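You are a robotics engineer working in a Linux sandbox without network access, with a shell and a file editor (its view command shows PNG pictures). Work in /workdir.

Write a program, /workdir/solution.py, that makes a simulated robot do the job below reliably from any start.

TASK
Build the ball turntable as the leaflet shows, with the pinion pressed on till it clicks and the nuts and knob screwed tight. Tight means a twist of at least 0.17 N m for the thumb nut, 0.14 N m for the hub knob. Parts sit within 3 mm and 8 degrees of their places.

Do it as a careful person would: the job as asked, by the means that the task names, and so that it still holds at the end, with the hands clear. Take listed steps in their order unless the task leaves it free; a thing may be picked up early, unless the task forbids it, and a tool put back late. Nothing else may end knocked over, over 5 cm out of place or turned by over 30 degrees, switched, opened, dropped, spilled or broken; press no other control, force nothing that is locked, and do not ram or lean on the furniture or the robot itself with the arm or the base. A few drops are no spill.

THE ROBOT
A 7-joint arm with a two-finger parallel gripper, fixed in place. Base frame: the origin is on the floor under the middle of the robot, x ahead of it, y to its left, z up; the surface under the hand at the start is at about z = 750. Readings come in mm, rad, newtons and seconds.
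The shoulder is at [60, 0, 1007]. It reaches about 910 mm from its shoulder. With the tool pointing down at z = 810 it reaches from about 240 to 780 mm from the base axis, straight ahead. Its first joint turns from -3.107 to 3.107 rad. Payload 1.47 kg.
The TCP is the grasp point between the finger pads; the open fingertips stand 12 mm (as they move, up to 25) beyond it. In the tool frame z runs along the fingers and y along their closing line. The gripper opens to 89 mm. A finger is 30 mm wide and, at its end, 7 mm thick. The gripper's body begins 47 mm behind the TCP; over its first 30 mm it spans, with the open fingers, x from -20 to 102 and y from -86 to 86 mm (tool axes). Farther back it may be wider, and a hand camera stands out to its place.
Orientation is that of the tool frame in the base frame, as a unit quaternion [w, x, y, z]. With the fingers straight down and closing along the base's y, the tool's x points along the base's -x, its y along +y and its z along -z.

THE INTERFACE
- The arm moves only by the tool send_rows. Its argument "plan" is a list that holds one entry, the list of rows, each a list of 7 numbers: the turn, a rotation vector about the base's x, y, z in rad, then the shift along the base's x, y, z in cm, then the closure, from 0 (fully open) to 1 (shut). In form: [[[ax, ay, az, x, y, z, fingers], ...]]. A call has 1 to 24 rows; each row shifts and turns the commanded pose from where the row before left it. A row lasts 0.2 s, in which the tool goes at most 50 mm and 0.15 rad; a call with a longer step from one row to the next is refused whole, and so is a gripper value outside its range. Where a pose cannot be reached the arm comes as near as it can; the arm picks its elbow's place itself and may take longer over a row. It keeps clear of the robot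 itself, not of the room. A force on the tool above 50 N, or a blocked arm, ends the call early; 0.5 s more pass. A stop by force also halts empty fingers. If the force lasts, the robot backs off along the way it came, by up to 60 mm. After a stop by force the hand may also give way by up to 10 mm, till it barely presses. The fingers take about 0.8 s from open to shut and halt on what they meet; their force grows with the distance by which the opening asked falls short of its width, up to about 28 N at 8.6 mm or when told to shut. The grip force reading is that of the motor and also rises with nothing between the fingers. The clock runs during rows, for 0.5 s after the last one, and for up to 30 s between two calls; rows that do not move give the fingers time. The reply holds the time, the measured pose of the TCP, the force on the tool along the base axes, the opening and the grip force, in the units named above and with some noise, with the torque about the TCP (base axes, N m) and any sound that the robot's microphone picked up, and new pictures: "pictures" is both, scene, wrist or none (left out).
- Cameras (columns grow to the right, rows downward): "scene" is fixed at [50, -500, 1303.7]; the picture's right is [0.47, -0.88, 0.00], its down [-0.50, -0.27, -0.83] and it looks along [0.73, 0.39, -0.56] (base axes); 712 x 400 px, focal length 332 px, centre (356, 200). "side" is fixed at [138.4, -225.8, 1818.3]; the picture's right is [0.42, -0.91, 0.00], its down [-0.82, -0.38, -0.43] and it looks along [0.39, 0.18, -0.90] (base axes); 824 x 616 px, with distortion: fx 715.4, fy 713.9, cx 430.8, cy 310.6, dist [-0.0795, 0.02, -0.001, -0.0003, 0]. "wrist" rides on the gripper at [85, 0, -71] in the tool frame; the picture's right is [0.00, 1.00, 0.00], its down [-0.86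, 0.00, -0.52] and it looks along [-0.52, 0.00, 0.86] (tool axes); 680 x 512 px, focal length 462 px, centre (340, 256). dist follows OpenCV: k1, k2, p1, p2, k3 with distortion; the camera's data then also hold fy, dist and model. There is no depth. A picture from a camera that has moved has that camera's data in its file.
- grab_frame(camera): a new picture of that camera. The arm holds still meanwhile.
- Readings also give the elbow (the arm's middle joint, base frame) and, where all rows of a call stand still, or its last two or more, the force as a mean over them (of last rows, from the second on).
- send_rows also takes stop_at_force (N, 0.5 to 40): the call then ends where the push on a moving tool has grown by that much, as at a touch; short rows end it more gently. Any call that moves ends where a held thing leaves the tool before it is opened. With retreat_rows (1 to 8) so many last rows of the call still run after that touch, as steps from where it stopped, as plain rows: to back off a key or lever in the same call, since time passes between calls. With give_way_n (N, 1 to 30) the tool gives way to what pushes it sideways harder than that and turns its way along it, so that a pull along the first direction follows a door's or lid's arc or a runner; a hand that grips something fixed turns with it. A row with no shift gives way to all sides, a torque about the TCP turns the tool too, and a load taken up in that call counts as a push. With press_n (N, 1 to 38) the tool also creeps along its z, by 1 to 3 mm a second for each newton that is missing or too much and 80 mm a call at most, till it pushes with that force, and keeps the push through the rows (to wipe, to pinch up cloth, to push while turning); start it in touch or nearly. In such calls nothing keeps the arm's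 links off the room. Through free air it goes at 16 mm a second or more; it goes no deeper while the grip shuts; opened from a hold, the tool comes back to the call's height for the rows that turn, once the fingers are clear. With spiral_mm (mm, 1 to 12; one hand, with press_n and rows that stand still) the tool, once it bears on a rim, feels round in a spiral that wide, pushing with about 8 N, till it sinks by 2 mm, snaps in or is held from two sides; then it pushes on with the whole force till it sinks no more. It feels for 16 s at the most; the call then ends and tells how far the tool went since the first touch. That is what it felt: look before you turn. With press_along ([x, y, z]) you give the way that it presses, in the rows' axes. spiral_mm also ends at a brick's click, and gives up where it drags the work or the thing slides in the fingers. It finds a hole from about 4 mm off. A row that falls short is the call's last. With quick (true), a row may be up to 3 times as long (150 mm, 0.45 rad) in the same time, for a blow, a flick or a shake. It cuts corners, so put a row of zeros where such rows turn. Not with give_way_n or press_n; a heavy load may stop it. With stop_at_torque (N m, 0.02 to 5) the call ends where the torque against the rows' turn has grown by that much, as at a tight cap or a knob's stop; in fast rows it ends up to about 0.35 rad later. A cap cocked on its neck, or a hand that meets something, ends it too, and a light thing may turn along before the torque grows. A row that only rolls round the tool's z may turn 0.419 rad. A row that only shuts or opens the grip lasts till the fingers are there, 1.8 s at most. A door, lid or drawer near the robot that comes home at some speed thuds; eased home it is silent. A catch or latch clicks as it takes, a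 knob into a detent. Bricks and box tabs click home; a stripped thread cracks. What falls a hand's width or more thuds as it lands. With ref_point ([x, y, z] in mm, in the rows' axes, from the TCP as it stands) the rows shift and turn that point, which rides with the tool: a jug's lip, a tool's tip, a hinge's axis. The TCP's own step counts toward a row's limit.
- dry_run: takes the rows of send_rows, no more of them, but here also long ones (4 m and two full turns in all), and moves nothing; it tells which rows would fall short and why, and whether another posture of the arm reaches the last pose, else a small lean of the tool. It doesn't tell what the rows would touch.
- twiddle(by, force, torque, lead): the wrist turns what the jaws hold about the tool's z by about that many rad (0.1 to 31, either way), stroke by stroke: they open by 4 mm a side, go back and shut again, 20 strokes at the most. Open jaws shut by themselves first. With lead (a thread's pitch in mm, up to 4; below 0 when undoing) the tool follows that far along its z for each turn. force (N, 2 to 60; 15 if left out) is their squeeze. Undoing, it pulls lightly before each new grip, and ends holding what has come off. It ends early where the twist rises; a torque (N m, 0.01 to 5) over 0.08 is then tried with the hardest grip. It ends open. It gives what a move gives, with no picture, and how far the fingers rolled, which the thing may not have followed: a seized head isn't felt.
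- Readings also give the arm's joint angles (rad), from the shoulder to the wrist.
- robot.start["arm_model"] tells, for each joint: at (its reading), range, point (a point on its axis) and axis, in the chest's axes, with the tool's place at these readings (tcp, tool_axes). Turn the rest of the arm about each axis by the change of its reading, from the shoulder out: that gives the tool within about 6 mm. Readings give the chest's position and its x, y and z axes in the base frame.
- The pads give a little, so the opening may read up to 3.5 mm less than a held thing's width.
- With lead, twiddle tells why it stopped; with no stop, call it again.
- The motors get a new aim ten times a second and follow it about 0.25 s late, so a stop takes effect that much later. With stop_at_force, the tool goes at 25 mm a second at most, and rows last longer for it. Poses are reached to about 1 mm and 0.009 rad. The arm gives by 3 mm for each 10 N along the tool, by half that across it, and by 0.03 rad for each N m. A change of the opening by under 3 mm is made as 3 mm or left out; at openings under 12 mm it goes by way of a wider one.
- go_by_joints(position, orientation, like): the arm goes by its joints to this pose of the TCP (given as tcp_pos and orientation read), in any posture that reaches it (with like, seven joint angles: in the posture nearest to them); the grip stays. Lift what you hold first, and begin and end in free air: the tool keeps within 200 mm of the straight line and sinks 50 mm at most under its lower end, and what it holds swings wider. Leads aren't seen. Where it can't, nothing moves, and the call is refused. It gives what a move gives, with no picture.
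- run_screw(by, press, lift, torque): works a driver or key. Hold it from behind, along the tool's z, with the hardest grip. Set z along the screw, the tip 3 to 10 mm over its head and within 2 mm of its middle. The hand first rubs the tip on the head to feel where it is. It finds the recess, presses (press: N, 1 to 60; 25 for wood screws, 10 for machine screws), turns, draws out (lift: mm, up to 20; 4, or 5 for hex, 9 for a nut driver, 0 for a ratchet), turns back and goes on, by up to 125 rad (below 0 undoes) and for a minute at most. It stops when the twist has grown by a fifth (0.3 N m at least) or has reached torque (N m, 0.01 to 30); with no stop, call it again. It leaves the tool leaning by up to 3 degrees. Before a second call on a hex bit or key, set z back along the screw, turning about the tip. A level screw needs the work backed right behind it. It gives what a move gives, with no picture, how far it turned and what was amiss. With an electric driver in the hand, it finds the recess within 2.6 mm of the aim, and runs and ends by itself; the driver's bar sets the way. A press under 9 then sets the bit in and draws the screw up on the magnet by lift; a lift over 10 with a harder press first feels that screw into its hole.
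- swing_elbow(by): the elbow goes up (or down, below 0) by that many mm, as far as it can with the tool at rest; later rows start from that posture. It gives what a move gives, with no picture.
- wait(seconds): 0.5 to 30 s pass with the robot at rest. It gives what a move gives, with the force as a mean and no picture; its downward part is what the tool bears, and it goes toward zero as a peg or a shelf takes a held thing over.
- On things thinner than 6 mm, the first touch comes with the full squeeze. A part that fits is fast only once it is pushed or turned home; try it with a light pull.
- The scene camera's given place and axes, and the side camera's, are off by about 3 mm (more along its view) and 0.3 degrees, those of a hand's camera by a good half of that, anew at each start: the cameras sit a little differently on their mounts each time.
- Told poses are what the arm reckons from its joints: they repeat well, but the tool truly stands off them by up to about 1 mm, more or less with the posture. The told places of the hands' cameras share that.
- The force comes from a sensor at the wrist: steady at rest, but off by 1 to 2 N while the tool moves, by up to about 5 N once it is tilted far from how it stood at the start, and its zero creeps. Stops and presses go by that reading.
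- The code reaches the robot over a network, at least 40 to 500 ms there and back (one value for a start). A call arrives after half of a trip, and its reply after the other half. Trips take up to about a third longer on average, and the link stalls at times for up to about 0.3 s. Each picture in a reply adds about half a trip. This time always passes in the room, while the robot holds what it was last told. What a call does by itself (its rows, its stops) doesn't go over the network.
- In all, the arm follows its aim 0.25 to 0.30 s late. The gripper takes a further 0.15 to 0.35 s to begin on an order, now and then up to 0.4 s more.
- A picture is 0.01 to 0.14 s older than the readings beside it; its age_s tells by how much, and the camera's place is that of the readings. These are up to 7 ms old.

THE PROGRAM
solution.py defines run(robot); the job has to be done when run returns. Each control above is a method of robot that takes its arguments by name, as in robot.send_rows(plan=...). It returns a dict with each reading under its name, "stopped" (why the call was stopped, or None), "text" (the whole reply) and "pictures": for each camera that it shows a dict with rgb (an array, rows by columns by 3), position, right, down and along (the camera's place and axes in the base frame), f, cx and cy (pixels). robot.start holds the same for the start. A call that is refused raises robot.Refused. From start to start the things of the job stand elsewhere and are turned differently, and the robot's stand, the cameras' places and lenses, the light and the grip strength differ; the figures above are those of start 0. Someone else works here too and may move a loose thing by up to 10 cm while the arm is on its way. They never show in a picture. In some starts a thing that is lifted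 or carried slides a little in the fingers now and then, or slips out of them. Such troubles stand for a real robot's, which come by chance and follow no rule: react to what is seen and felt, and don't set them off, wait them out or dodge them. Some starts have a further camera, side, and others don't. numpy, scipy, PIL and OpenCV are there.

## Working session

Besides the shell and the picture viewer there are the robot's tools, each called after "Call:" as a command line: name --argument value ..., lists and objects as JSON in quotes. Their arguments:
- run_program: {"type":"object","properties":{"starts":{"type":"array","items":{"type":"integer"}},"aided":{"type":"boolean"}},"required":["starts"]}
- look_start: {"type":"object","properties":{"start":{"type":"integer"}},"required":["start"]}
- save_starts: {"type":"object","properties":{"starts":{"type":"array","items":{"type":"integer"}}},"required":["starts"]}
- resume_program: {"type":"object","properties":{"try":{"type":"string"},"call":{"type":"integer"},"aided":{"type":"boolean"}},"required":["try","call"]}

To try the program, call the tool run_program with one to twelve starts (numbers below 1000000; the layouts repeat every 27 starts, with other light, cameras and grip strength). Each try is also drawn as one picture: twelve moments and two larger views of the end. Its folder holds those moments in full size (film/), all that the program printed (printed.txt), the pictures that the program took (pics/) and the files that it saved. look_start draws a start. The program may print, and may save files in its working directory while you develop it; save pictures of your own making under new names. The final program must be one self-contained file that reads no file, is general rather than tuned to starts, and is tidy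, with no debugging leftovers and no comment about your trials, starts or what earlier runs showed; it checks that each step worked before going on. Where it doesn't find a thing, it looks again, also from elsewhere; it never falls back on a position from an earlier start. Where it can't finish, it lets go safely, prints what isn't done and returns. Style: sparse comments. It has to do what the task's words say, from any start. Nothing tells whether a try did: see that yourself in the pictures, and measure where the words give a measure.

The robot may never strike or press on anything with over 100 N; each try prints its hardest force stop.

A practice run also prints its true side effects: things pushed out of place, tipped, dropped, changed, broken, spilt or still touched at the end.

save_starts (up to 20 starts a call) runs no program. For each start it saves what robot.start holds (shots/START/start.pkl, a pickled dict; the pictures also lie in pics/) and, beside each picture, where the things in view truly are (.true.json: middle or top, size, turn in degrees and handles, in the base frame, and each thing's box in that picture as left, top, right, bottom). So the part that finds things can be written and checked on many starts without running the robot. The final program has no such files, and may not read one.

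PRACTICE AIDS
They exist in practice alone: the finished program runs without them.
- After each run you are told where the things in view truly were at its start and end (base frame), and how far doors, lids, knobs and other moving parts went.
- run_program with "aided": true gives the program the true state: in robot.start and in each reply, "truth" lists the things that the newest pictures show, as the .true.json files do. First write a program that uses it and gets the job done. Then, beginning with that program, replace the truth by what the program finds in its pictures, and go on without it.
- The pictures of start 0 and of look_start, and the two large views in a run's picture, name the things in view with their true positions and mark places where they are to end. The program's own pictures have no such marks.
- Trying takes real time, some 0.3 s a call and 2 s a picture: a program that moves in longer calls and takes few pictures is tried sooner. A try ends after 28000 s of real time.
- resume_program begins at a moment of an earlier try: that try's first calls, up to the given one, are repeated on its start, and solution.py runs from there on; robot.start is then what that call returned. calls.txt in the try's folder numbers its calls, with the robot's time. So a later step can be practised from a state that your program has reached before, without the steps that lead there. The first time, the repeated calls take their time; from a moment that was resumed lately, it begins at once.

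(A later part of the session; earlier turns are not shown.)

View /workdir/m_nuts.png

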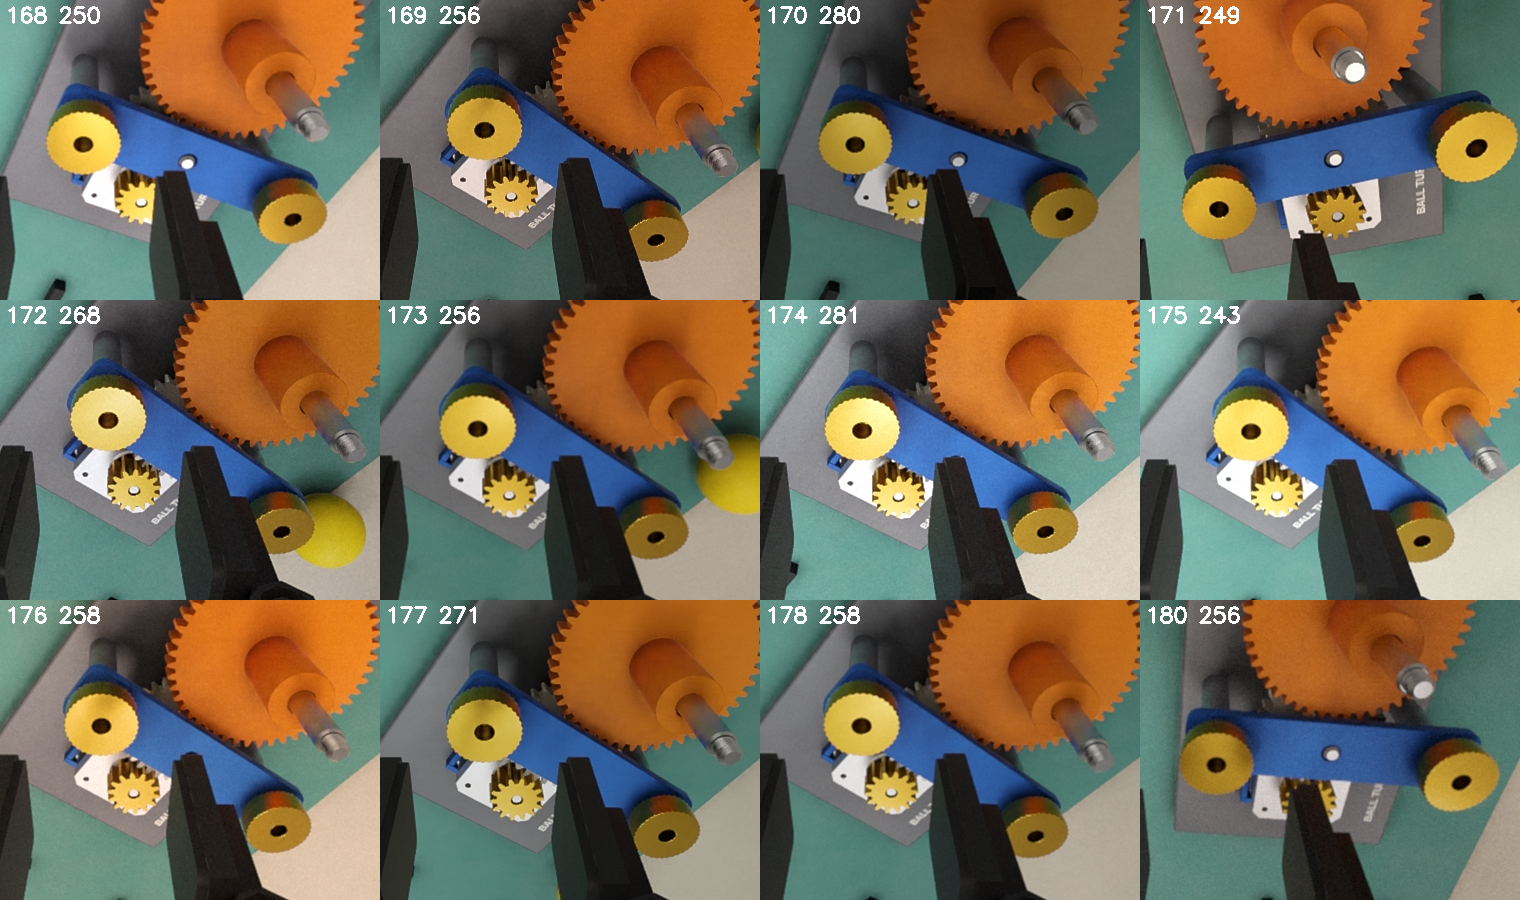

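Call:
run_program --starts '[181,182,183,184,185,186,187,188,189,190,191,233]' --aided false

```text
start 181: the program ran to its end; ended at 1336 s after 380 calls; force stops 0; side effects: none; picture: runs/034_start181/film.png
truly, at the start (base frame, mm): pancake stepper middle [518.0, 422.0, 774.0], turned 146.0 degrees; double gear middle [623.0, 402.0, 765.0], turned -109.0 degrees; ball bearing middle [568.0, 315.0, 767.0], turned -90.0 degrees; big gear middle [658.0, 258.0, 774.0], turned -90.0 degrees; spacer tube middle [685.0, 380.0, 779.0], turned -90.0 degrees; spacer tube middle [685.0, 334.0, 779.0], turned -90.0 degrees; bridge plate middle [538.0, 255.0, 767.0], turned 0.0 degrees; round platter middle [640.0, -112.0, 766.0], turned -90.0 degrees; ball stand middle [722.0, -261.0, 769.0], turned 142.0 degrees; practice ball middle [479.0, 31.0, 776.0], turned 157.0 degrees; ball stand middle [627.0, -232.0, 771.0], turned -90.0 degrees; practice ball middle [414.0, -206.0, 770.0], turned -93.0 degrees; ball stand middle [559.0, -232.0, 771.0], turned -90.0 degrees; practice ball middle [492.0, -212.0, 777.0], turned -90.0 degrees; thumb nut middle [682.0, 130.0, 762.0], turned -90.0 degrees; thumb nut middle [682.0, 75.0, 762.0], turned -90.0 degrees
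truly, at the end (base frame, mm): pancake stepper middle [580.0, 124.0, 786.0], turned -90.0 degrees; double gear middle [580.0, 87.0, 804.0], turned -173.0 degrees; ball bearing middle [580.0, 40.0, 799.0], turned -120.0 degrees; big gear middle [580.0, 40.0, 821.0], turned -112.0 degrees; spacer tube middle [622.0, 87.0, 791.0], turned -91.0 degrees; spacer tube middle [538.0, 87.0, 791.0], turned -160.0 degrees; bridge plate middle [580.0, 86.0, 816.0], turned 0.0 degrees; round platter middle [580.0, 40.0, 850.0], turned -89.0 degrees; ball stand middle [558.0, 1.0, 861.0], turned -113.0 degrees; practice ball middle [627.0, 41.0, 894.0], turned 52.0 degrees; ball stand middle [627.0, 41.0, 861.0], turned -45.0 degrees; practice ball middle [558.0, 1.0, 894.0], turned -94.0 degrees; ball stand middle [557.0, 80.0, 861.0], turned -14.0 degrees; practice ball middle [557.0, 80.0, 894.0], turned -30.0 degrees; thumb nut middle [538.0, 87.0, 825.0], turned 157.0 degrees; thumb nut middle [622.0, 86.0, 825.0], turned 99.0 degrees
thumb nut: it isn't where it was seen
The turntable is built.

start 182: the program ran to its end; ended at 1296 s after 365 calls; force stops 0; side effects: none; picture: runs/034_start182/film.png
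truly, at the start (base frame, mm): pancake stepper middle [561.0, 303.0, 771.0], turned 0.0 degrees; double gear middle [667.0, 242.0, 765.0], turned -114.0 degrees; ball bearing middle [618.0, 165.0, 767.0], turned -90.0 degrees; big gear middle [708.0, 108.0, 774.0], turned -90.0 degrees; spacer tube middle [735.0, 230.0, 779.0], turned -90.0 degrees; spacer tube middle [735.0, 184.0, 779.0], turned -90.0 degrees; bridge plate middle [588.0, 105.0, 767.0], turned 0.0 degrees; round platter middle [661.0, -275.0, 766.0], turned 83.0 degrees; ball stand middle [769.0, -380.0, 771.0], turned 100.0 degrees; practice ball middle [518.0, -198.0, 776.0], turned 34.0 degrees; ball stand middle [677.0, -382.0, 771.0], turned -90.0 degrees; practice ball middle [409.0, -326.0, 770.0], turned 179.0 degrees; ball stand middle [609.0, -382.0, 771.0], turned -90.0 degrees; practice ball middle [538.0, -326.0, 776.0], turned 52.0 degrees; thumb nut middle [729.0, -2.0, 762.0], turned -21.0 degrees; thumb nut middle [732.0, -75.0, 762.0], turned -90.0 degrees
truly, at the end (base frame, mm): pancake stepper middle [629.0, -25.0, 786.0], turned -90.0 degrees; double gear middle [630.0, -64.0, 804.0], turned 169.0 degrees; ball bearing middle [630.0, -110.0, 799.0], turned -105.0 degrees; big gear middle [630.0, -110.0, 821.0], turned -120.0 degrees; spacer tube middle [672.0, -64.0, 791.0], turned -68.0 degrees; spacer tube middle [588.0, -63.0, 791.0], turned -159.0 degrees; bridge plate middle [631.0, -64.0, 816.0], turned 0.0 degrees; round platter middle [630.0, -110.0, 850.0], turned 151.0 degrees; ball stand middle [608.0, -151.0, 861.0], turned -170.0 degrees; practice ball middle [606.0, -70.0, 894.0], turned -116.0 degrees; ball stand middle [606.0, -70.0, 861.0], turned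 -94.0 degrees; practice ball middle [608.0, -151.0, 894.0], turned -152.0 degrees; ball stand middle [676.0, -109.0, 861.0], turned 29.0 degrees; practice ball middle [676.0, -109.0, 894.0], turned 51.0 degrees; thumb nut middle [588.0, -63.0, 825.0], turned -128.0 degrees; thumb nut middle [672.0, -64.0, 825.0], turned 84.0 degrees
ball stand: it isn't where it was seen
The turntable is built.

start 183: the program ran to its end; ended at 1482 s after 387 calls; force stops 0; side effects: none; picture: runs/034_start183/film.png
truly, at the start (base frame, mm): pancake stepper middle [492.0, 331.0, 772.0], turned -45.0 degrees; double gear middle [635.0, 396.0, 765.0], turned -62.0 degrees; ball bearing middle [618.0, 315.0, 767.0], turned -90.0 degrees; big gear middle [705.0, 240.0, 774.0], turned 9.0 degrees; spacer tube middle [735.0, 380.0, 779.0], turned -90.0 degrees; spacer tube middle [533.0, 153.0, 779.0], turned -31.0 degrees; bridge plate middle [588.0, 255.0, 767.0], turned 0.0 degrees; round platter middle [690.0, -112.0, 766.0], turned -90.0 degrees; ball stand middle [779.0, -254.0, 769.0], turned -8.0 degrees; practice ball middle [517.0, -47.0, 776.0], turned 64.0 degrees; ball stand middle [677.0, -232.0, 771.0], turned -90.0 degrees; practice ball middle [435.0, -142.0, 770.0], turned -24.0 degrees; ball stand middle [573.0, -213.0, 771.0], turned 21.0 degrees; practice ball middle [441.0, -281.0, 770.0], turned -115.0 degrees; thumb nut middle [732.0, 114.0, 762.0], turned -65.0 degrees; thumb nut middle [739.0, 57.0, 762.0], turned -85.0 degrees
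truly, at the end (base frame, mm): pancake stepper middle [630.0, 125.0, 786.0], turned -90.0 degrees; double gear middle [630.0, 87.0, 804.0], turned -97.0 degrees; ball bearing middle [630.0, 40.0, 799.0], turned -93.0 degrees; big gear middle [630.0, 40.0, 821.0], turned -15.0 degrees; spacer tube middle [672.0, 87.0, 791.0], turned 46.0 degrees; spacer tube middle [588.0, 87.0, 791.0], turned -91.0 degrees; bridge plate middle [630.0, 86.0, 816.0], turned 0.0 degrees; round platter middle [630.0, 40.0, 850.0], turned 30.0 degrees; ball stand middle [608.0, 1.0, 861.0], turned 70.0 degrees; practice ball middle [676.0, 41.0, 894.0], turned -117.0 degrees; ball stand middle [676.0, 41.0, 861.0], turned -46.0 degrees; practice ball middle [607.0, 80.0, 894.0], turned 36.0 degrees; ball stand middle [607.0, 80.0, 861.0], turned 81.0 degrees; practice ball middle [608.0, 1.0, 894.0], turned -71.0 degrees; thumb nut middle [672.0, 87.0, 825.0], turned 5.0 degrees; thumb nut middle [588.0, 87.0, 825.0], turned -31.0 degrees
bearing: it slipped out of the fingers
double gear: it isn't where it was seen
The turntable is built.

start 184: the program ran to its end; ended at 1266 s after 385 calls; force stops 0; side effects: none; picture: runs/034_start184/film.png
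truly, at the start (base frame, mm): pancake stepper middle [497.0, 323.0, 774.0], turned 177.0 degrees; double gear middle [631.0, 278.0, 765.0], turned -58.0 degrees; ball bearing middle [568.0, 215.0, 767.0], turned -90.0 degrees; big gear middle [658.0, 158.0, 774.0], turned -90.0 degrees; spacer tube middle [685.0, 280.0, 779.0], turned -90.0 degrees; spacer tube middle [685.0, 234.0, 779.0], turned -90.0 degrees; bridge plate middle [538.0, 155.0, 767.0], turned 0.0 degrees; round platter middle [640.0, -212.0, 766.0], turned -90.0 degrees; ball stand middle [700.0, -383.0, 769.0], turned 157.0 degrees; practice ball middle [487.0, -118.0, 776.0], turned 172.0 degrees; ball stand middle [627.0, -332.0, 771.0], turned -90.0 degrees; practice ball middle [465.0, -230.0, 776.0], turned -11.0 degrees; ball stand middle [528.0, -220.0, 771.0], turned -177.0 degrees; practice ball middle [510.0, -334.0, 776.0], turned -17.0 degrees; thumb nut middle [682.0, 30.0, 762.0], turned -90.0 degrees; thumb nut middle [682.0, -25.0, 762.0], turned -90.0 degrees
truly, at the end (base frame, mm): pancake stepper middle [579.0, 25.0, 786.0], turned -90.0 degrees; double gear middle [580.0, -14.0, 804.0], turned -143.0 degrees; ball bearing middle [580.0, -60.0, 799.0], turned -120.0 degrees; big gear middle [580.0, -60.0, 821.0], turned -120.0 degrees; spacer tube middle [621.0, -13.0, 791.0], turned -20.0 degrees; spacer tube middle [538.0, -13.0, 791.0], turned -160.0 degrees; bridge plate middle [580.0, -13.0, 816.0], turned 0.0 degrees; round platter middle [580.0, -60.0, 850.0], turned 31.0 degrees; ball stand middle [558.0, -101.0, 861.0], turned -81.0 degrees; practice ball middle [626.0, -59.0, 894.0], turned 23.0 degrees; ball stand middle [555.0, -19.0, 861.0], turned -28.0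 degrees; practice ball middle [558.0, -101.0, 894.0], turned -10.0 degrees; ball stand middle [626.0, -58.0, 861.0], turned 20.0 degrees; practice ball middle [555.0, -19.0, 894.0], turned 46.0 degrees; thumb nut middle [537.0, -13.0, 825.0], turned 175.0 degrees; thumb nut middle [621.0, -13.0, 825.0], turned -66.0 degrees
ball stand: it slipped out of the fingers
The turntable is built.

start 185: the program ran to its end; ended at 1375 s after 379 calls; force stops 0; side effects: none; picture: runs/034_start185/film.png
truly, at the start (base frame, mm): pancake stepper middle [384.0, 241.0, 768.0], turned -123.0 degrees; double gear middle [603.0, 412.0, 765.0], turned -72.0 degrees; ball bearing middle [568.0, 315.0, 767.0], turned -90.0 degrees; big gear middle [658.0, 258.0, 774.0], turned -90.0 degrees; spacer tube middle [677.0, 372.0, 779.0], turned -72.0 degrees; spacer tube middle [685.0, 334.0, 779.0], turned -90.0 degrees; bridge plate middle [538.0, 255.0, 767.0], turned 0.0 degrees; round platter middle [640.0, -112.0, 766.0], turned -90.0 degrees; ball stand middle [719.0, -249.0, 771.0], turned 4.0 degrees; practice ball middle [515.0, -83.0, 776.0], turned 69.0 degrees; ball stand middle [627.0, -232.0, 771.0], turned -90.0 degrees; practice ball middle [433.0, -286.0, 770.0], turned 4.0 degrees; ball stand middle [559.0, -232.0, 771.0], turned -90.0 degrees; practice ball middle [405.0, -154.0, 770.0], turned -25.0 degrees; thumb nut middle [687.0, 183.0, 762.0], turned 29.0 degrees; thumb nut middle [682.0, 75.0, 762.0], turned -90.0 degrees
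truly, at the end (base frame, mm): pancake stepper middle [581.0, 125.0, 786.0], turned -90.0 degrees; double gear middle [580.0, 87.0, 804.0], turned -109.0 degrees; ball bearing middle [580.0, 40.0, 799.0], turned -120.0 degrees; big gear middle [580.0, 40.0, 821.0], turned -120.0 degrees; spacer tube middle [538.0, 87.0, 791.0], turned -154.0 degrees; spacer tube middle [622.0, 87.0, 791.0], turned 16.0 degrees; bridge plate middle [580.0, 87.0, 816.0], turned 1.0 degrees; round platter middle [580.0, 40.0, 850.0], turned 31.0 degrees; ball stand middle [559.0, 1.0, 861.0], turned 94.0 degrees; practice ball middle [627.0, 41.0, 894.0], turned -156.0 degrees; ball stand middle [627.0, 41.0, 861.0], turned -74.0 degrees; practice ball middle [556.0, 80.0, 894.0], turned 21.0 degrees; ball stand middle [556.0, 80.0, 861.0], turned -14.0 degrees; practice ball middle [559.0, 1.0, 894.0], turned -25.0 degrees; thumb nut middle [622.0, 87.0, 825.0], turned -89.0 degrees; thumb nut middle [538.0, 87.0, 825.0], turned -51.0 degrees
thumb nut: it isn't where it was seen
The turntable is built.

start 186: the program ran to its end; ended at 1220 s after 383 calls; force stops 0; side effects: none; picture: runs/034_start186/film.png
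truly, at the start (base frame, mm): pancake stepper middle [473.0, 253.0, 772.0], turned 34.0 degrees; double gear middle [602.0, 175.0, 765.0], turned -90.0 degrees; ball bearing middle [568.0, 115.0, 767.0], turned -90.0 degrees; big gear middle [658.0, 58.0, 774.0], turned -90.0 degrees; spacer tube middle [685.0, 180.0, 779.0], turned -90.0 degrees; spacer tube middle [685.0, 134.0, 779.0], turned -90.0 degrees; bridge plate middle [538.0, 55.0, 767.0], turned 0.0 degrees; round platter middle [640.0, -312.0, 766.0], turned -90.0 degrees; ball stand middle [705.0, -450.0, 771.0], turned 90.0 degrees; practice ball middle [459.0, -63.0, 776.0], turned -165.0 degrees; ball stand middle [526.0, -365.0, 771.0], turned -174.0 degrees; practice ball middle [411.0, -436.0, 770.0], turned -148.0 degrees; ball stand middle [568.0, -431.0, 771.0], turned 57.0 degrees; practice ball middle [567.0, -510.0, 770.0], turned 83.0 degrees; thumb nut middle [682.0, -70.0, 762.0], turned -90.0 degrees; thumb nut middle [682.0, -125.0, 762.0], turned -90.0 degrees
truly, at the end (base frame, mm): pancake stepper middle [581.0, -75.0, 786.0], turned -90.0 degrees; double gear middle [580.0, -113.0, 804.0], turned 14.0 degrees; ball bearing middle [580.0, -160.0, 799.0], turned -105.0 degrees; big gear middle [580.0, -160.0, 821.0], turned -113.0 degrees; spacer tube middle [538.0, -114.0, 791.0], turned -161.0 degrees; spacer tube middle [622.0, -113.0, 791.0], turned -19.0 degrees; bridge plate middle [580.0, -114.0, 816.0], turned 0.0 degrees; round platter middle [580.0, -159.0, 850.0], turned 30.0 degrees; ball stand middle [557.0, -120.0, 861.0], turned 77.0 degrees; practice ball middle [627.0, -159.0, 894.0], turned -29.0 degrees; ball stand middle [627.0, -159.0, 861.0], turned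 -55.0 degrees; practice ball middle [557.0, -120.0, 894.0], turned -86.0 degrees; ball stand middle [557.0, -199.0, 861.0], turned -153.0 degrees; practice ball middle [557.0, -199.0, 894.0], turned 71.0 degrees; thumb nut middle [538.0, -113.0, 825.0], turned 173.0 degrees; thumb nut middle [622.0, -113.0, 825.0], turned 100.0 degrees
The turntable is built.

start 187: the program ran to its end; ended at 1386 s after 382 calls; force stops 0; side effects: none; picture: runs/034_start187/film.png
truly, at the start (base frame, mm): pancake stepper middle [341.0, 107.0, 768.0], turned -72.0 degrees; double gear middle [553.0, 233.0, 765.0], turned -148.0 degrees; ball bearing middle [568.0, 165.0, 767.0], turned -90.0 degrees; big gear middle [658.0, 108.0, 774.0], turned -90.0 degrees; spacer tube middle [685.0, 230.0, 779.0], turned -90.0 degrees; spacer tube middle [685.0, 184.0, 779.0], turned -90.0 degrees; bridge plate middle [538.0, 105.0, 767.0], turned 0.0 degrees; round platter middle [640.0, -262.0, 766.0], turned -90.0 degrees; ball stand middle [705.0, -368.0, 771.0], turned -39.0 degrees; practice ball middle [464.0, -29.0, 776.0], turned -18.0 degrees; ball stand middle [523.0, -256.0, 771.0], turned 83.0 degrees; practice ball middle [346.0, -319.0, 770.0], turned -42.0 degrees; ball stand middle [559.0, -382.0, 771.0], turned -90.0 degrees; practice ball middle [394.0, -400.0, 770.0], turned 54.0 degrees; thumb nut middle [682.0, -20.0, 762.0], turned -90.0 degrees; thumb nut middle [682.0, -75.0, 762.0], turned -90.0 degrees
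truly, at the end (base frame, mm): pancake stepper middle [580.0, -26.0, 786.0], turned -90.0 degrees; double gear middle [580.0, -64.0, 804.0], turned -172.0 degrees; ball bearing middle [580.0, -110.0, 799.0], turned -120.0 degrees; big gear middle [580.0, -110.0, 821.0], turned -120.0 degrees; spacer tube middle [538.0, -64.0, 791.0], turned -161.0 degrees; spacer tube middle [622.0, -63.0, 791.0], turned 172.0 degrees; bridge plate middle [580.0, -64.0, 816.0], turned 0.0 degrees; round platter middle [580.0, -110.0, 850.0], turned 31.0 degrees; ball stand middle [558.0, -150.0, 861.0], turned 53.0 degrees; practice ball middle [626.0, -109.0, 894.0], turned -109.0 degrees; ball stand middle [626.0, -109.0, 861.0], turned 76.0 degrees; practice ball middle [558.0, -150.0, 894.0], turned -12.0 degrees; ball stand middle [557.0, -71.0, 861.0], turned -29.0 degrees; practice ball middle [557.0, -71.0, 894.0], turned 116.0 degrees; thumb nut middle [538.0, -64.0, 825.0], turned -22.0 degrees; thumb nut middle [622.0, -64.0, 825.0], turned 99.0 degrees
spacer tube: it slipped out of the fingers
ball stand: it isn't where it was seen
The turntable is built.

start 188: the program ran to its end; ended at 1301 s after 361 calls; force stops 0; side effects: none; picture: runs/034_start188/film.png
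truly, at the start (base frame, mm): pancake stepper middle [471.0, 407.0, 774.0], turned -116.0 degrees; double gear middle [566.0, 414.0, 765.0], turned 165.0 degrees; ball bearing middle [568.0, 315.0, 767.0], turned -90.0 degrees; big gear middle [658.0, 258.0, 774.0], turned -90.0 degrees; spacer tube middle [685.0, 380.0, 779.0], turned -90.0 degrees; spacer tube middle [685.0, 334.0, 779.0], turned -90.0 degrees; bridge plate middle [538.0, 255.0, 767.0], turned 0.0 degrees; round platter middle [640.0, -112.0, 766.0], turned -90.0 degrees; ball stand middle [708.0, -275.0, 769.0], turned -133.0 degrees; practice ball middle [480.0, 28.0, 776.0], turned -43.0 degrees; ball stand middle [620.0, -253.0, 771.0], turned 117.0 degrees; practice ball middle [325.0, -122.0, 770.0], turned 9.0 degrees; ball stand middle [528.0, -187.0, 771.0], turned -170.0 degrees; practice ball middle [465.0, -248.0, 776.0], turned -37.0 degrees; thumb nut middle [684.0, 187.0, 762.0], turned 69.0 degrees; thumb nut middle [682.0, 75.0, 762.0], turned -90.0 degrees
truly, at the end (base frame, mm): pancake stepper middle [580.0, 125.0, 786.0], turned -90.0 degrees; double gear middle [580.0, 86.0, 804.0], turned 142.0 degrees; ball bearing middle [580.0, 40.0, 799.0], turned -120.0 degrees; big gear middle [580.0, 40.0, 821.0], turned -120.0 degrees; spacer tube middle [622.0, 86.0, 791.0], turned -117.0 degrees; spacer tube middle [538.0, 86.0, 791.0], turned -135.0 degrees; bridge plate middle [580.0, 86.0, 816.0], turned 0.0 degrees; round platter middle [580.0, 40.0, 850.0], turned 32.0 degrees; ball stand middle [559.0, 0.0, 861.0], turned 172.0 degrees; practice ball middle [627.0, 41.0, 894.0], turned -131.0 degrees; ball stand middle [556.0, 79.0, 861.0], turned 165.0 degrees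; practice ball middle [559.0, 0.0, 894.0], turned 10.0 degrees; ball stand middle [627.0, 41.0, 861.0], turned -167.0 degrees; practice ball middle [556.0, 79.0, 894.0], turned -3.0 degrees; thumb nut middle [622.0, 86.0, 825.0], turned 106.0 degrees; thumb nut middle [538.0, 86.0, 825.0], turned -40.0 degrees
The turntable is built.

start 189: the program ran to its end; ended at 1415 s after 383 calls; force stops 0; side effects: none; picture: runs/034_start189/film.png
truly, at the start (base frame, mm): pancake stepper middle [395.0, 332.0, 768.0], turned 64.0 degrees; double gear middle [556.0, 279.0, 765.0], turned -17.0 degrees; ball bearing middle [568.0, 215.0, 767.0], turned -90.0 degrees; big gear middle [658.0, 158.0, 774.0], turned -90.0 degrees; spacer tube middle [685.0, 280.0, 779.0], turned -90.0 degrees; spacer tube middle [501.0, 77.0, 779.0], turned 43.0 degrees; bridge plate middle [538.0, 155.0, 767.0], turned 0.0 degrees; round platter middle [640.0, -212.0, 766.0], turned -90.0 degrees; ball stand middle [695.0, -332.0, 771.0], turned -90.0 degrees; practice ball middle [459.0, -102.0, 776.0], turned -44.0 degrees; ball stand middle [611.0, -339.0, 771.0], turned 175.0 degrees; practice ball middle [409.0, -408.0, 770.0], turned 13.0 degrees; ball stand middle [550.0, -346.0, 771.0], turned -36.0 degrees; practice ball middle [502.0, -275.0, 776.0], turned -154.0 degrees; thumb nut middle [682.0, 30.0, 762.0], turned -90.0 degrees; thumb nut middle [682.0, -25.0, 762.0], turned -90.0 degrees
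truly, at the end (base frame, mm): pancake stepper middle [580.0, 24.0, 786.0], turned -90.0 degrees; double gear middle [580.0, -14.0, 804.0], turned -52.0 degrees; ball bearing middle [580.0, -60.0, 799.0], turned -120.0 degrees; big gear middle [580.0, -60.0, 821.0], turned -120.0 degrees; spacer tube middle [622.0, -14.0, 791.0], turned -25.0 degrees; spacer tube middle [538.0, -13.0, 791.0], turned -22.0 degrees; bridge plate middle [580.0, -14.0, 816.0], turned 0.0 degrees; round platter middle [580.0, -60.0, 850.0], turned 31.0 degrees; ball stand middle [557.0, -19.0, 861.0], turned -148.0 degrees; practice ball middle [557.0, -19.0, 894.0], turned 136.0 degrees; ball stand middle [627.0, -59.0, 861.0], turned -139.0 degrees; practice ball middle [557.0, -100.0, 894.0], turned -32.0 degrees; ball stand middle [557.0, -100.0, 861.0], turned 40.0 degrees; practice ball middle [627.0, -59.0, 894.0], turned 177.0 degrees; thumb nut middle [622.0, -14.0, 825.0], turned -24.0 degrees; thumb nut middle [538.0, -14.0, 825.0], turned -50.0 degrees
The turntable is built.

start 190: the program ran to its end; ended at 1370 s after 366 calls; force stops 0; side effects: none; picture: runs/034_start190/film.png
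truly, at the start (base frame, mm): pancake stepper middle [443.0, 189.0, 772.0], turned 13.0 degrees; double gear middle [639.0, 204.0, 765.0], turned -89.0 degrees; ball bearing middle [568.0, 115.0, 767.0], turned -90.0 degrees; big gear middle [658.0, 58.0, 774.0], turned -90.0 degrees; spacer tube middle [685.0, 180.0, 779.0], turned -90.0 degrees; spacer tube middle [685.0, 134.0, 779.0], turned -90.0 degrees; bridge plate middle [538.0, 55.0, 767.0], turned 0.0 degrees; round platter middle [640.0, -312.0, 766.0], turned -90.0 degrees; ball stand middle [704.0, -468.0, 771.0], turned 73.0 degrees; practice ball middle [470.0, -293.0, 776.0], turned 56.0 degrees; ball stand middle [627.0, -432.0, 771.0], turned -90.0 degrees; practice ball middle [415.0, -423.0, 770.0], turned -165.0 degrees; ball stand middle [559.0, -432.0, 771.0], turned -90.0 degrees; practice ball middle [487.0, -438.0, 776.0], turned -15.0 degrees; thumb nut middle [682.0, -70.0, 762.0], turned -90.0 degrees; thumb nut middle [682.0, -125.0, 762.0], turned -90.0 degrees
truly, at the end (base frame, mm): pancake stepper middle [580.0, -75.0, 786.0], turned -90.0 degrees; double gear middle [580.0, -113.0, 804.0], turned -30.0 degrees; ball bearing middle [580.0, -160.0, 799.0], turned -121.0 degrees; big gear middle [580.0, -160.0, 821.0], turned -114.0 degrees; spacer tube middle [622.0, -114.0, 791.0], turned -21.0 degrees; spacer tube middle [538.0, -114.0, 791.0], turned -162.0 degrees; bridge plate middle [581.0, -114.0, 816.0], turned 0.0 degrees; round platter middle [580.0, -160.0, 850.0], turned 30.0 degrees; ball stand middle [557.0, -120.0, 861.0], turned 75.0 degrees; practice ball middle [627.0, -159.0, 894.0], turned 101.0 degrees; ball stand middle [558.0, -200.0, 861.0], turned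 61.0 degrees; practice ball middle [558.0, -200.0, 894.0], turned -135.0 degrees; ball stand middle [627.0, -159.0, 861.0], turned 31.0 degrees; practice ball middle [557.0, -120.0, 894.0], turned 46.0 degrees; thumb nut middle [538.0, -114.0, 825.0], turned 172.0 degrees; thumb nut middle [622.0, -113.0, 825.0], turned -69.0 degrees
The turntable is built.

start 191: the program ran to its end; ended at 1391 s after 367 calls; force stops 0; side effects: none; picture: runs/034_start191/film.png
truly, at the start (base frame, mm): pancake stepper middle [484.0, 338.0, 773.0], turned -148.0 degrees; double gear middle [602.0, 275.0, 765.0], turned -90.0 degrees; ball bearing middle [568.0, 215.0, 767.0], turned -90.0 degrees; big gear middle [658.0, 138.0, 774.0], turned -22.0 degrees; spacer tube middle [685.0, 280.0, 779.0], turned -90.0 degrees; spacer tube middle [677.0, 244.0, 779.0], turned -141.0 degrees; bridge plate middle [538.0, 155.0, 767.0], turned 0.0 degrees; round platter middle [675.0, -226.0, 766.0], turned -93.0 degrees; ball stand middle [737.0, -378.0, 768.0], turned 17.0 degrees; practice ball middle [492.0, -170.0, 777.0], turned -90.0 degrees; ball stand middle [627.0, -332.0, 771.0], turned -90.0 degrees; practice ball middle [377.0, -366.0, 770.0], turned -92.0 degrees; ball stand middle [559.0, -332.0, 771.0], turned -90.0 degrees; practice ball middle [345.0, -275.0, 770.0], turned -104.0 degrees; thumb nut middle [682.0, 30.0, 762.0], turned -90.0 degrees; thumb nut middle [682.0, -25.0, 762.0], turned -90.0 degrees
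truly, at the end (base frame, mm): pancake stepper middle [581.0, 25.0, 786.0], turned -90.0 degrees; double gear middle [580.0, -14.0, 804.0], turned -135.0 degrees; ball bearing middle [580.0, -60.0, 799.0], turned -91.0 degrees; big gear middle [580.0, -60.0, 821.0], turned -53.0 degrees; spacer tube middle [622.0, -14.0, 791.0], turned -21.0 degrees; spacer tube middle [538.0, -14.0, 791.0], turned 145.0 degrees; bridge plate middle [580.0, -14.0, 816.0], turned 0.0 degrees; round platter middle [580.0, -60.0, 850.0], turned -89.0 degrees; ball stand middle [559.0, -100.0, 861.0], turned 107.0 degrees; practice ball middle [627.0, -59.0, 894.0], turned 60.0 degrees; ball stand middle [627.0, -59.0, 861.0], turned 31.0 degrees; practice ball middle [559.0, -100.0, 894.0], turned -46.0 degrees; ball stand middle [556.0, -20.0, 861.0], turned -28.0 degrees; practice ball middle [556.0, -20.0, 894.0], turned -42.0 degrees; thumb nut middle [622.0, -14.0, 825.0], turned -37.0 degrees; thumb nut middle [538.0, -14.0, 825.0], turned -49.0 degrees
The turntable is built.

start 233: the program ran to its end; ended at 1312 s after 393 calls; force stops 0; side effects: none; picture: runs/034_start233/film.png
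truly, at the start (base frame, mm): pancake stepper middle [414.0, 244.0, 768.0], turned 17.0 degrees; double gear middle [652.0, 375.0, 765.0], turned -90.0 degrees; ball bearing middle [618.0, 315.0, 767.0], turned -90.0 degrees; big gear middle [708.0, 258.0, 774.0], turned -90.0 degrees; spacer tube middle [743.0, 370.0, 779.0], turned 28.0 degrees; spacer tube middle [553.0, 113.0, 779.0], turned 0.0 degrees; bridge plate middle [588.0, 255.0, 767.0], turned 0.0 degrees; round platter middle [709.0, -111.0, 766.0], turned -163.0 degrees; ball stand middle [755.0, -247.0, 771.0], turned 176.0 degrees; practice ball middle [508.0, -81.0, 776.0], turned -65.0 degrees; ball stand middle [670.0, -254.0, 771.0], turned -94.0 degrees; practice ball middle [467.0, -223.0, 770.0], turned 178.0 degrees; ball stand middle [577.0, -91.0, 771.0], turned 146.0 degrees; practice ball middle [598.0, -141.0, 776.0], turned 122.0 degrees; thumb nut middle [732.0, 130.0, 762.0], turned -90.0 degrees; thumb nut middle [732.0, 75.0, 762.0], turned -90.0 degrees
truly, at the end (base frame, mm): pancake stepper middle [630.0, 125.0, 786.0], turned -90.0 degrees; double gear middle [630.0, 87.0, 804.0], turned -119.0 degrees; ball bearing middle [630.0, 40.0, 799.0], turned -90.0 degrees; big gear middle [630.0, 40.0, 821.0], turned -105.0 degrees; spacer tube middle [672.0, 87.0, 791.0], turned 48.0 degrees; spacer tube middle [588.0, 87.0, 791.0], turned 0.0 degrees; bridge plate middle [630.0, 86.0, 816.0], turned 0.0 degrees; round platter middle [630.0, 40.0, 850.0], turned -89.0 degrees; ball stand middle [676.0, 41.0, 861.0], turned -154.0 degrees; practice ball middle [606.0, 80.0, 894.0], turned 12.0 degrees; ball stand middle [608.0, 0.0, 861.0], turned -98.0 degrees; practice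 ball middle [676.0, 41.0, 894.0], turned 161.0 degrees; ball stand middle [606.0, 80.0, 861.0], turned -48.0 degrees; practice ball middle [608.0, 0.0, 894.0], turned 153.0 degrees; thumb nut middle [588.0, 87.0, 825.0], turned -21.0 degrees; thumb nut middle [672.0, 87.0, 825.0], turned -69.0 degrees
double gear: it isn't where it was seen
The turntable is built.
```

```bash
cd /workdir && cat > chk3.py <<'E'
import glob,cv2,numpy as np
tiles=[]
for d in sorted(glob.glob('runs/033_start*')+glob.glob('runs/034_start*')):
    fs=sorted(glob.glob(d+'/pics/*_wrist.png'))
    def score(f):
        h=cv2.cvtColor(cv2.imread(f),cv2.COLOR_BGR2HSV); m=(h[...,0]>98)&(h[...,0]<116)&(h[...,1]>110)
        return m.sum(),m
    f=max(fs[-3:],key=lambda f:score(f)[0]); m=score(f)[1]; y,x=[int(a.mean())+200 for a in np.nonzero(m)]
    im=cv2.copyMakeBorder(cv2.imread(f),200,200,200,200,0)
    t=cv2.resize(im[y-190:y+190,x-190:x+190],(230,230),interpolation=cv2.INTER_AREA)
    cv2.putText(t,d[-3:],(5,20),0,0.7,(255,255,255),2); tiles.append(t)
cv2.imwrite('m_end.png',np.vstack([np.hstack(tiles[k:k+6]) for k in range(0,24,6)]))
E
python chk3.py; cat runs/03[34]_start*/printed.txt | sed 's/.*: //' | sort | uniq -c; cmp solution.py runs/034_start233/solution.py && cmp solution.py runs/033_start168/solution.py && echo same; grep -n "open(\|pickle\|import \|truth\|imwrite" solution.py
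```

```text
     24 The turntable is built.
     10 it isn't where it was seen
      5 it slipped out of the fingers
same
6:import collections
7:import functools
8:import itertools
10:import cv2
11:import numpy as np
12:from scipy.spatial.transform import Rotation
```

View /workdir/m_end.png

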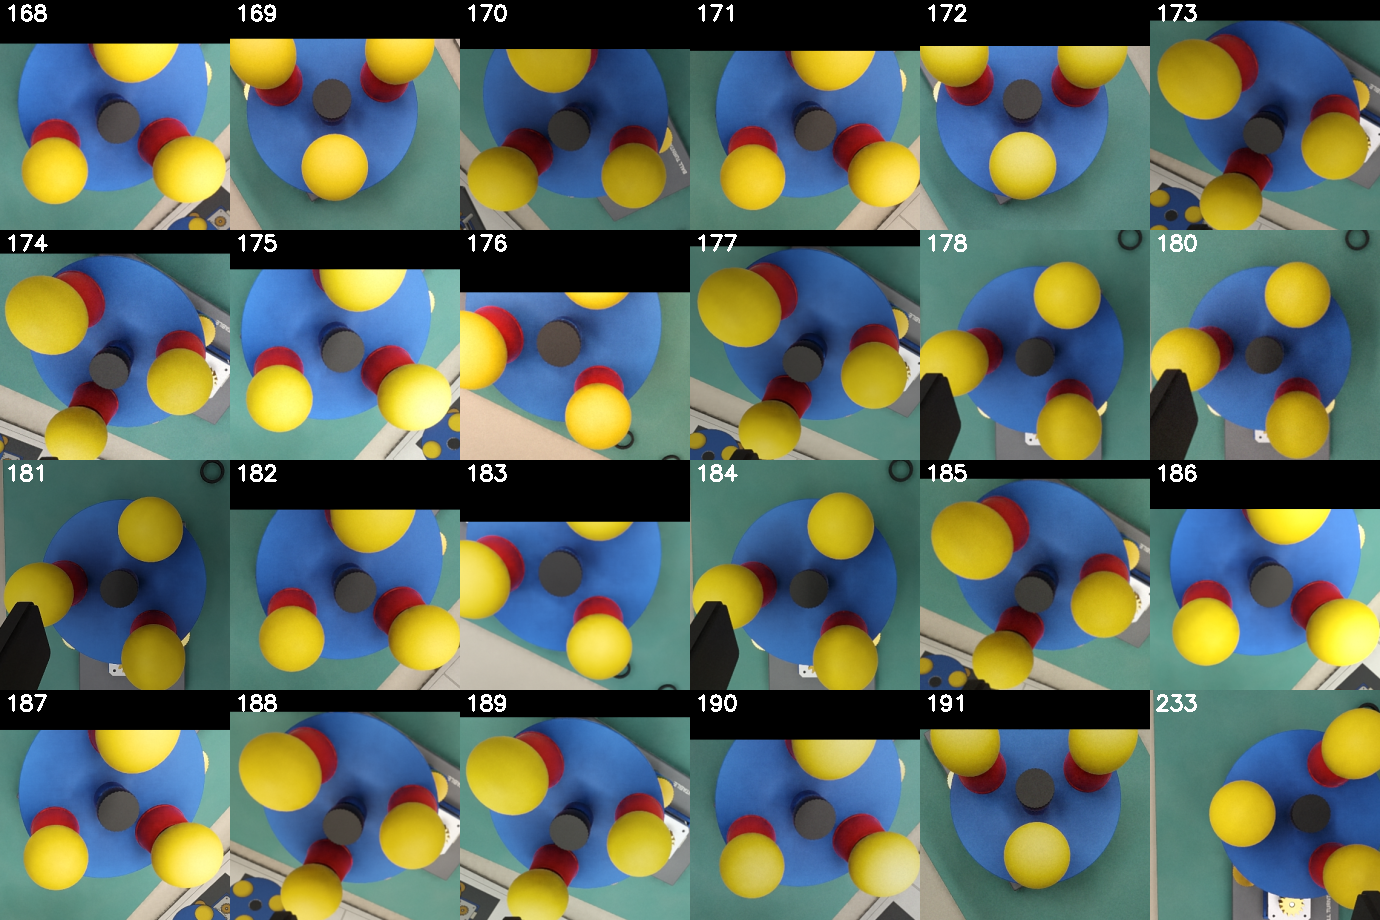

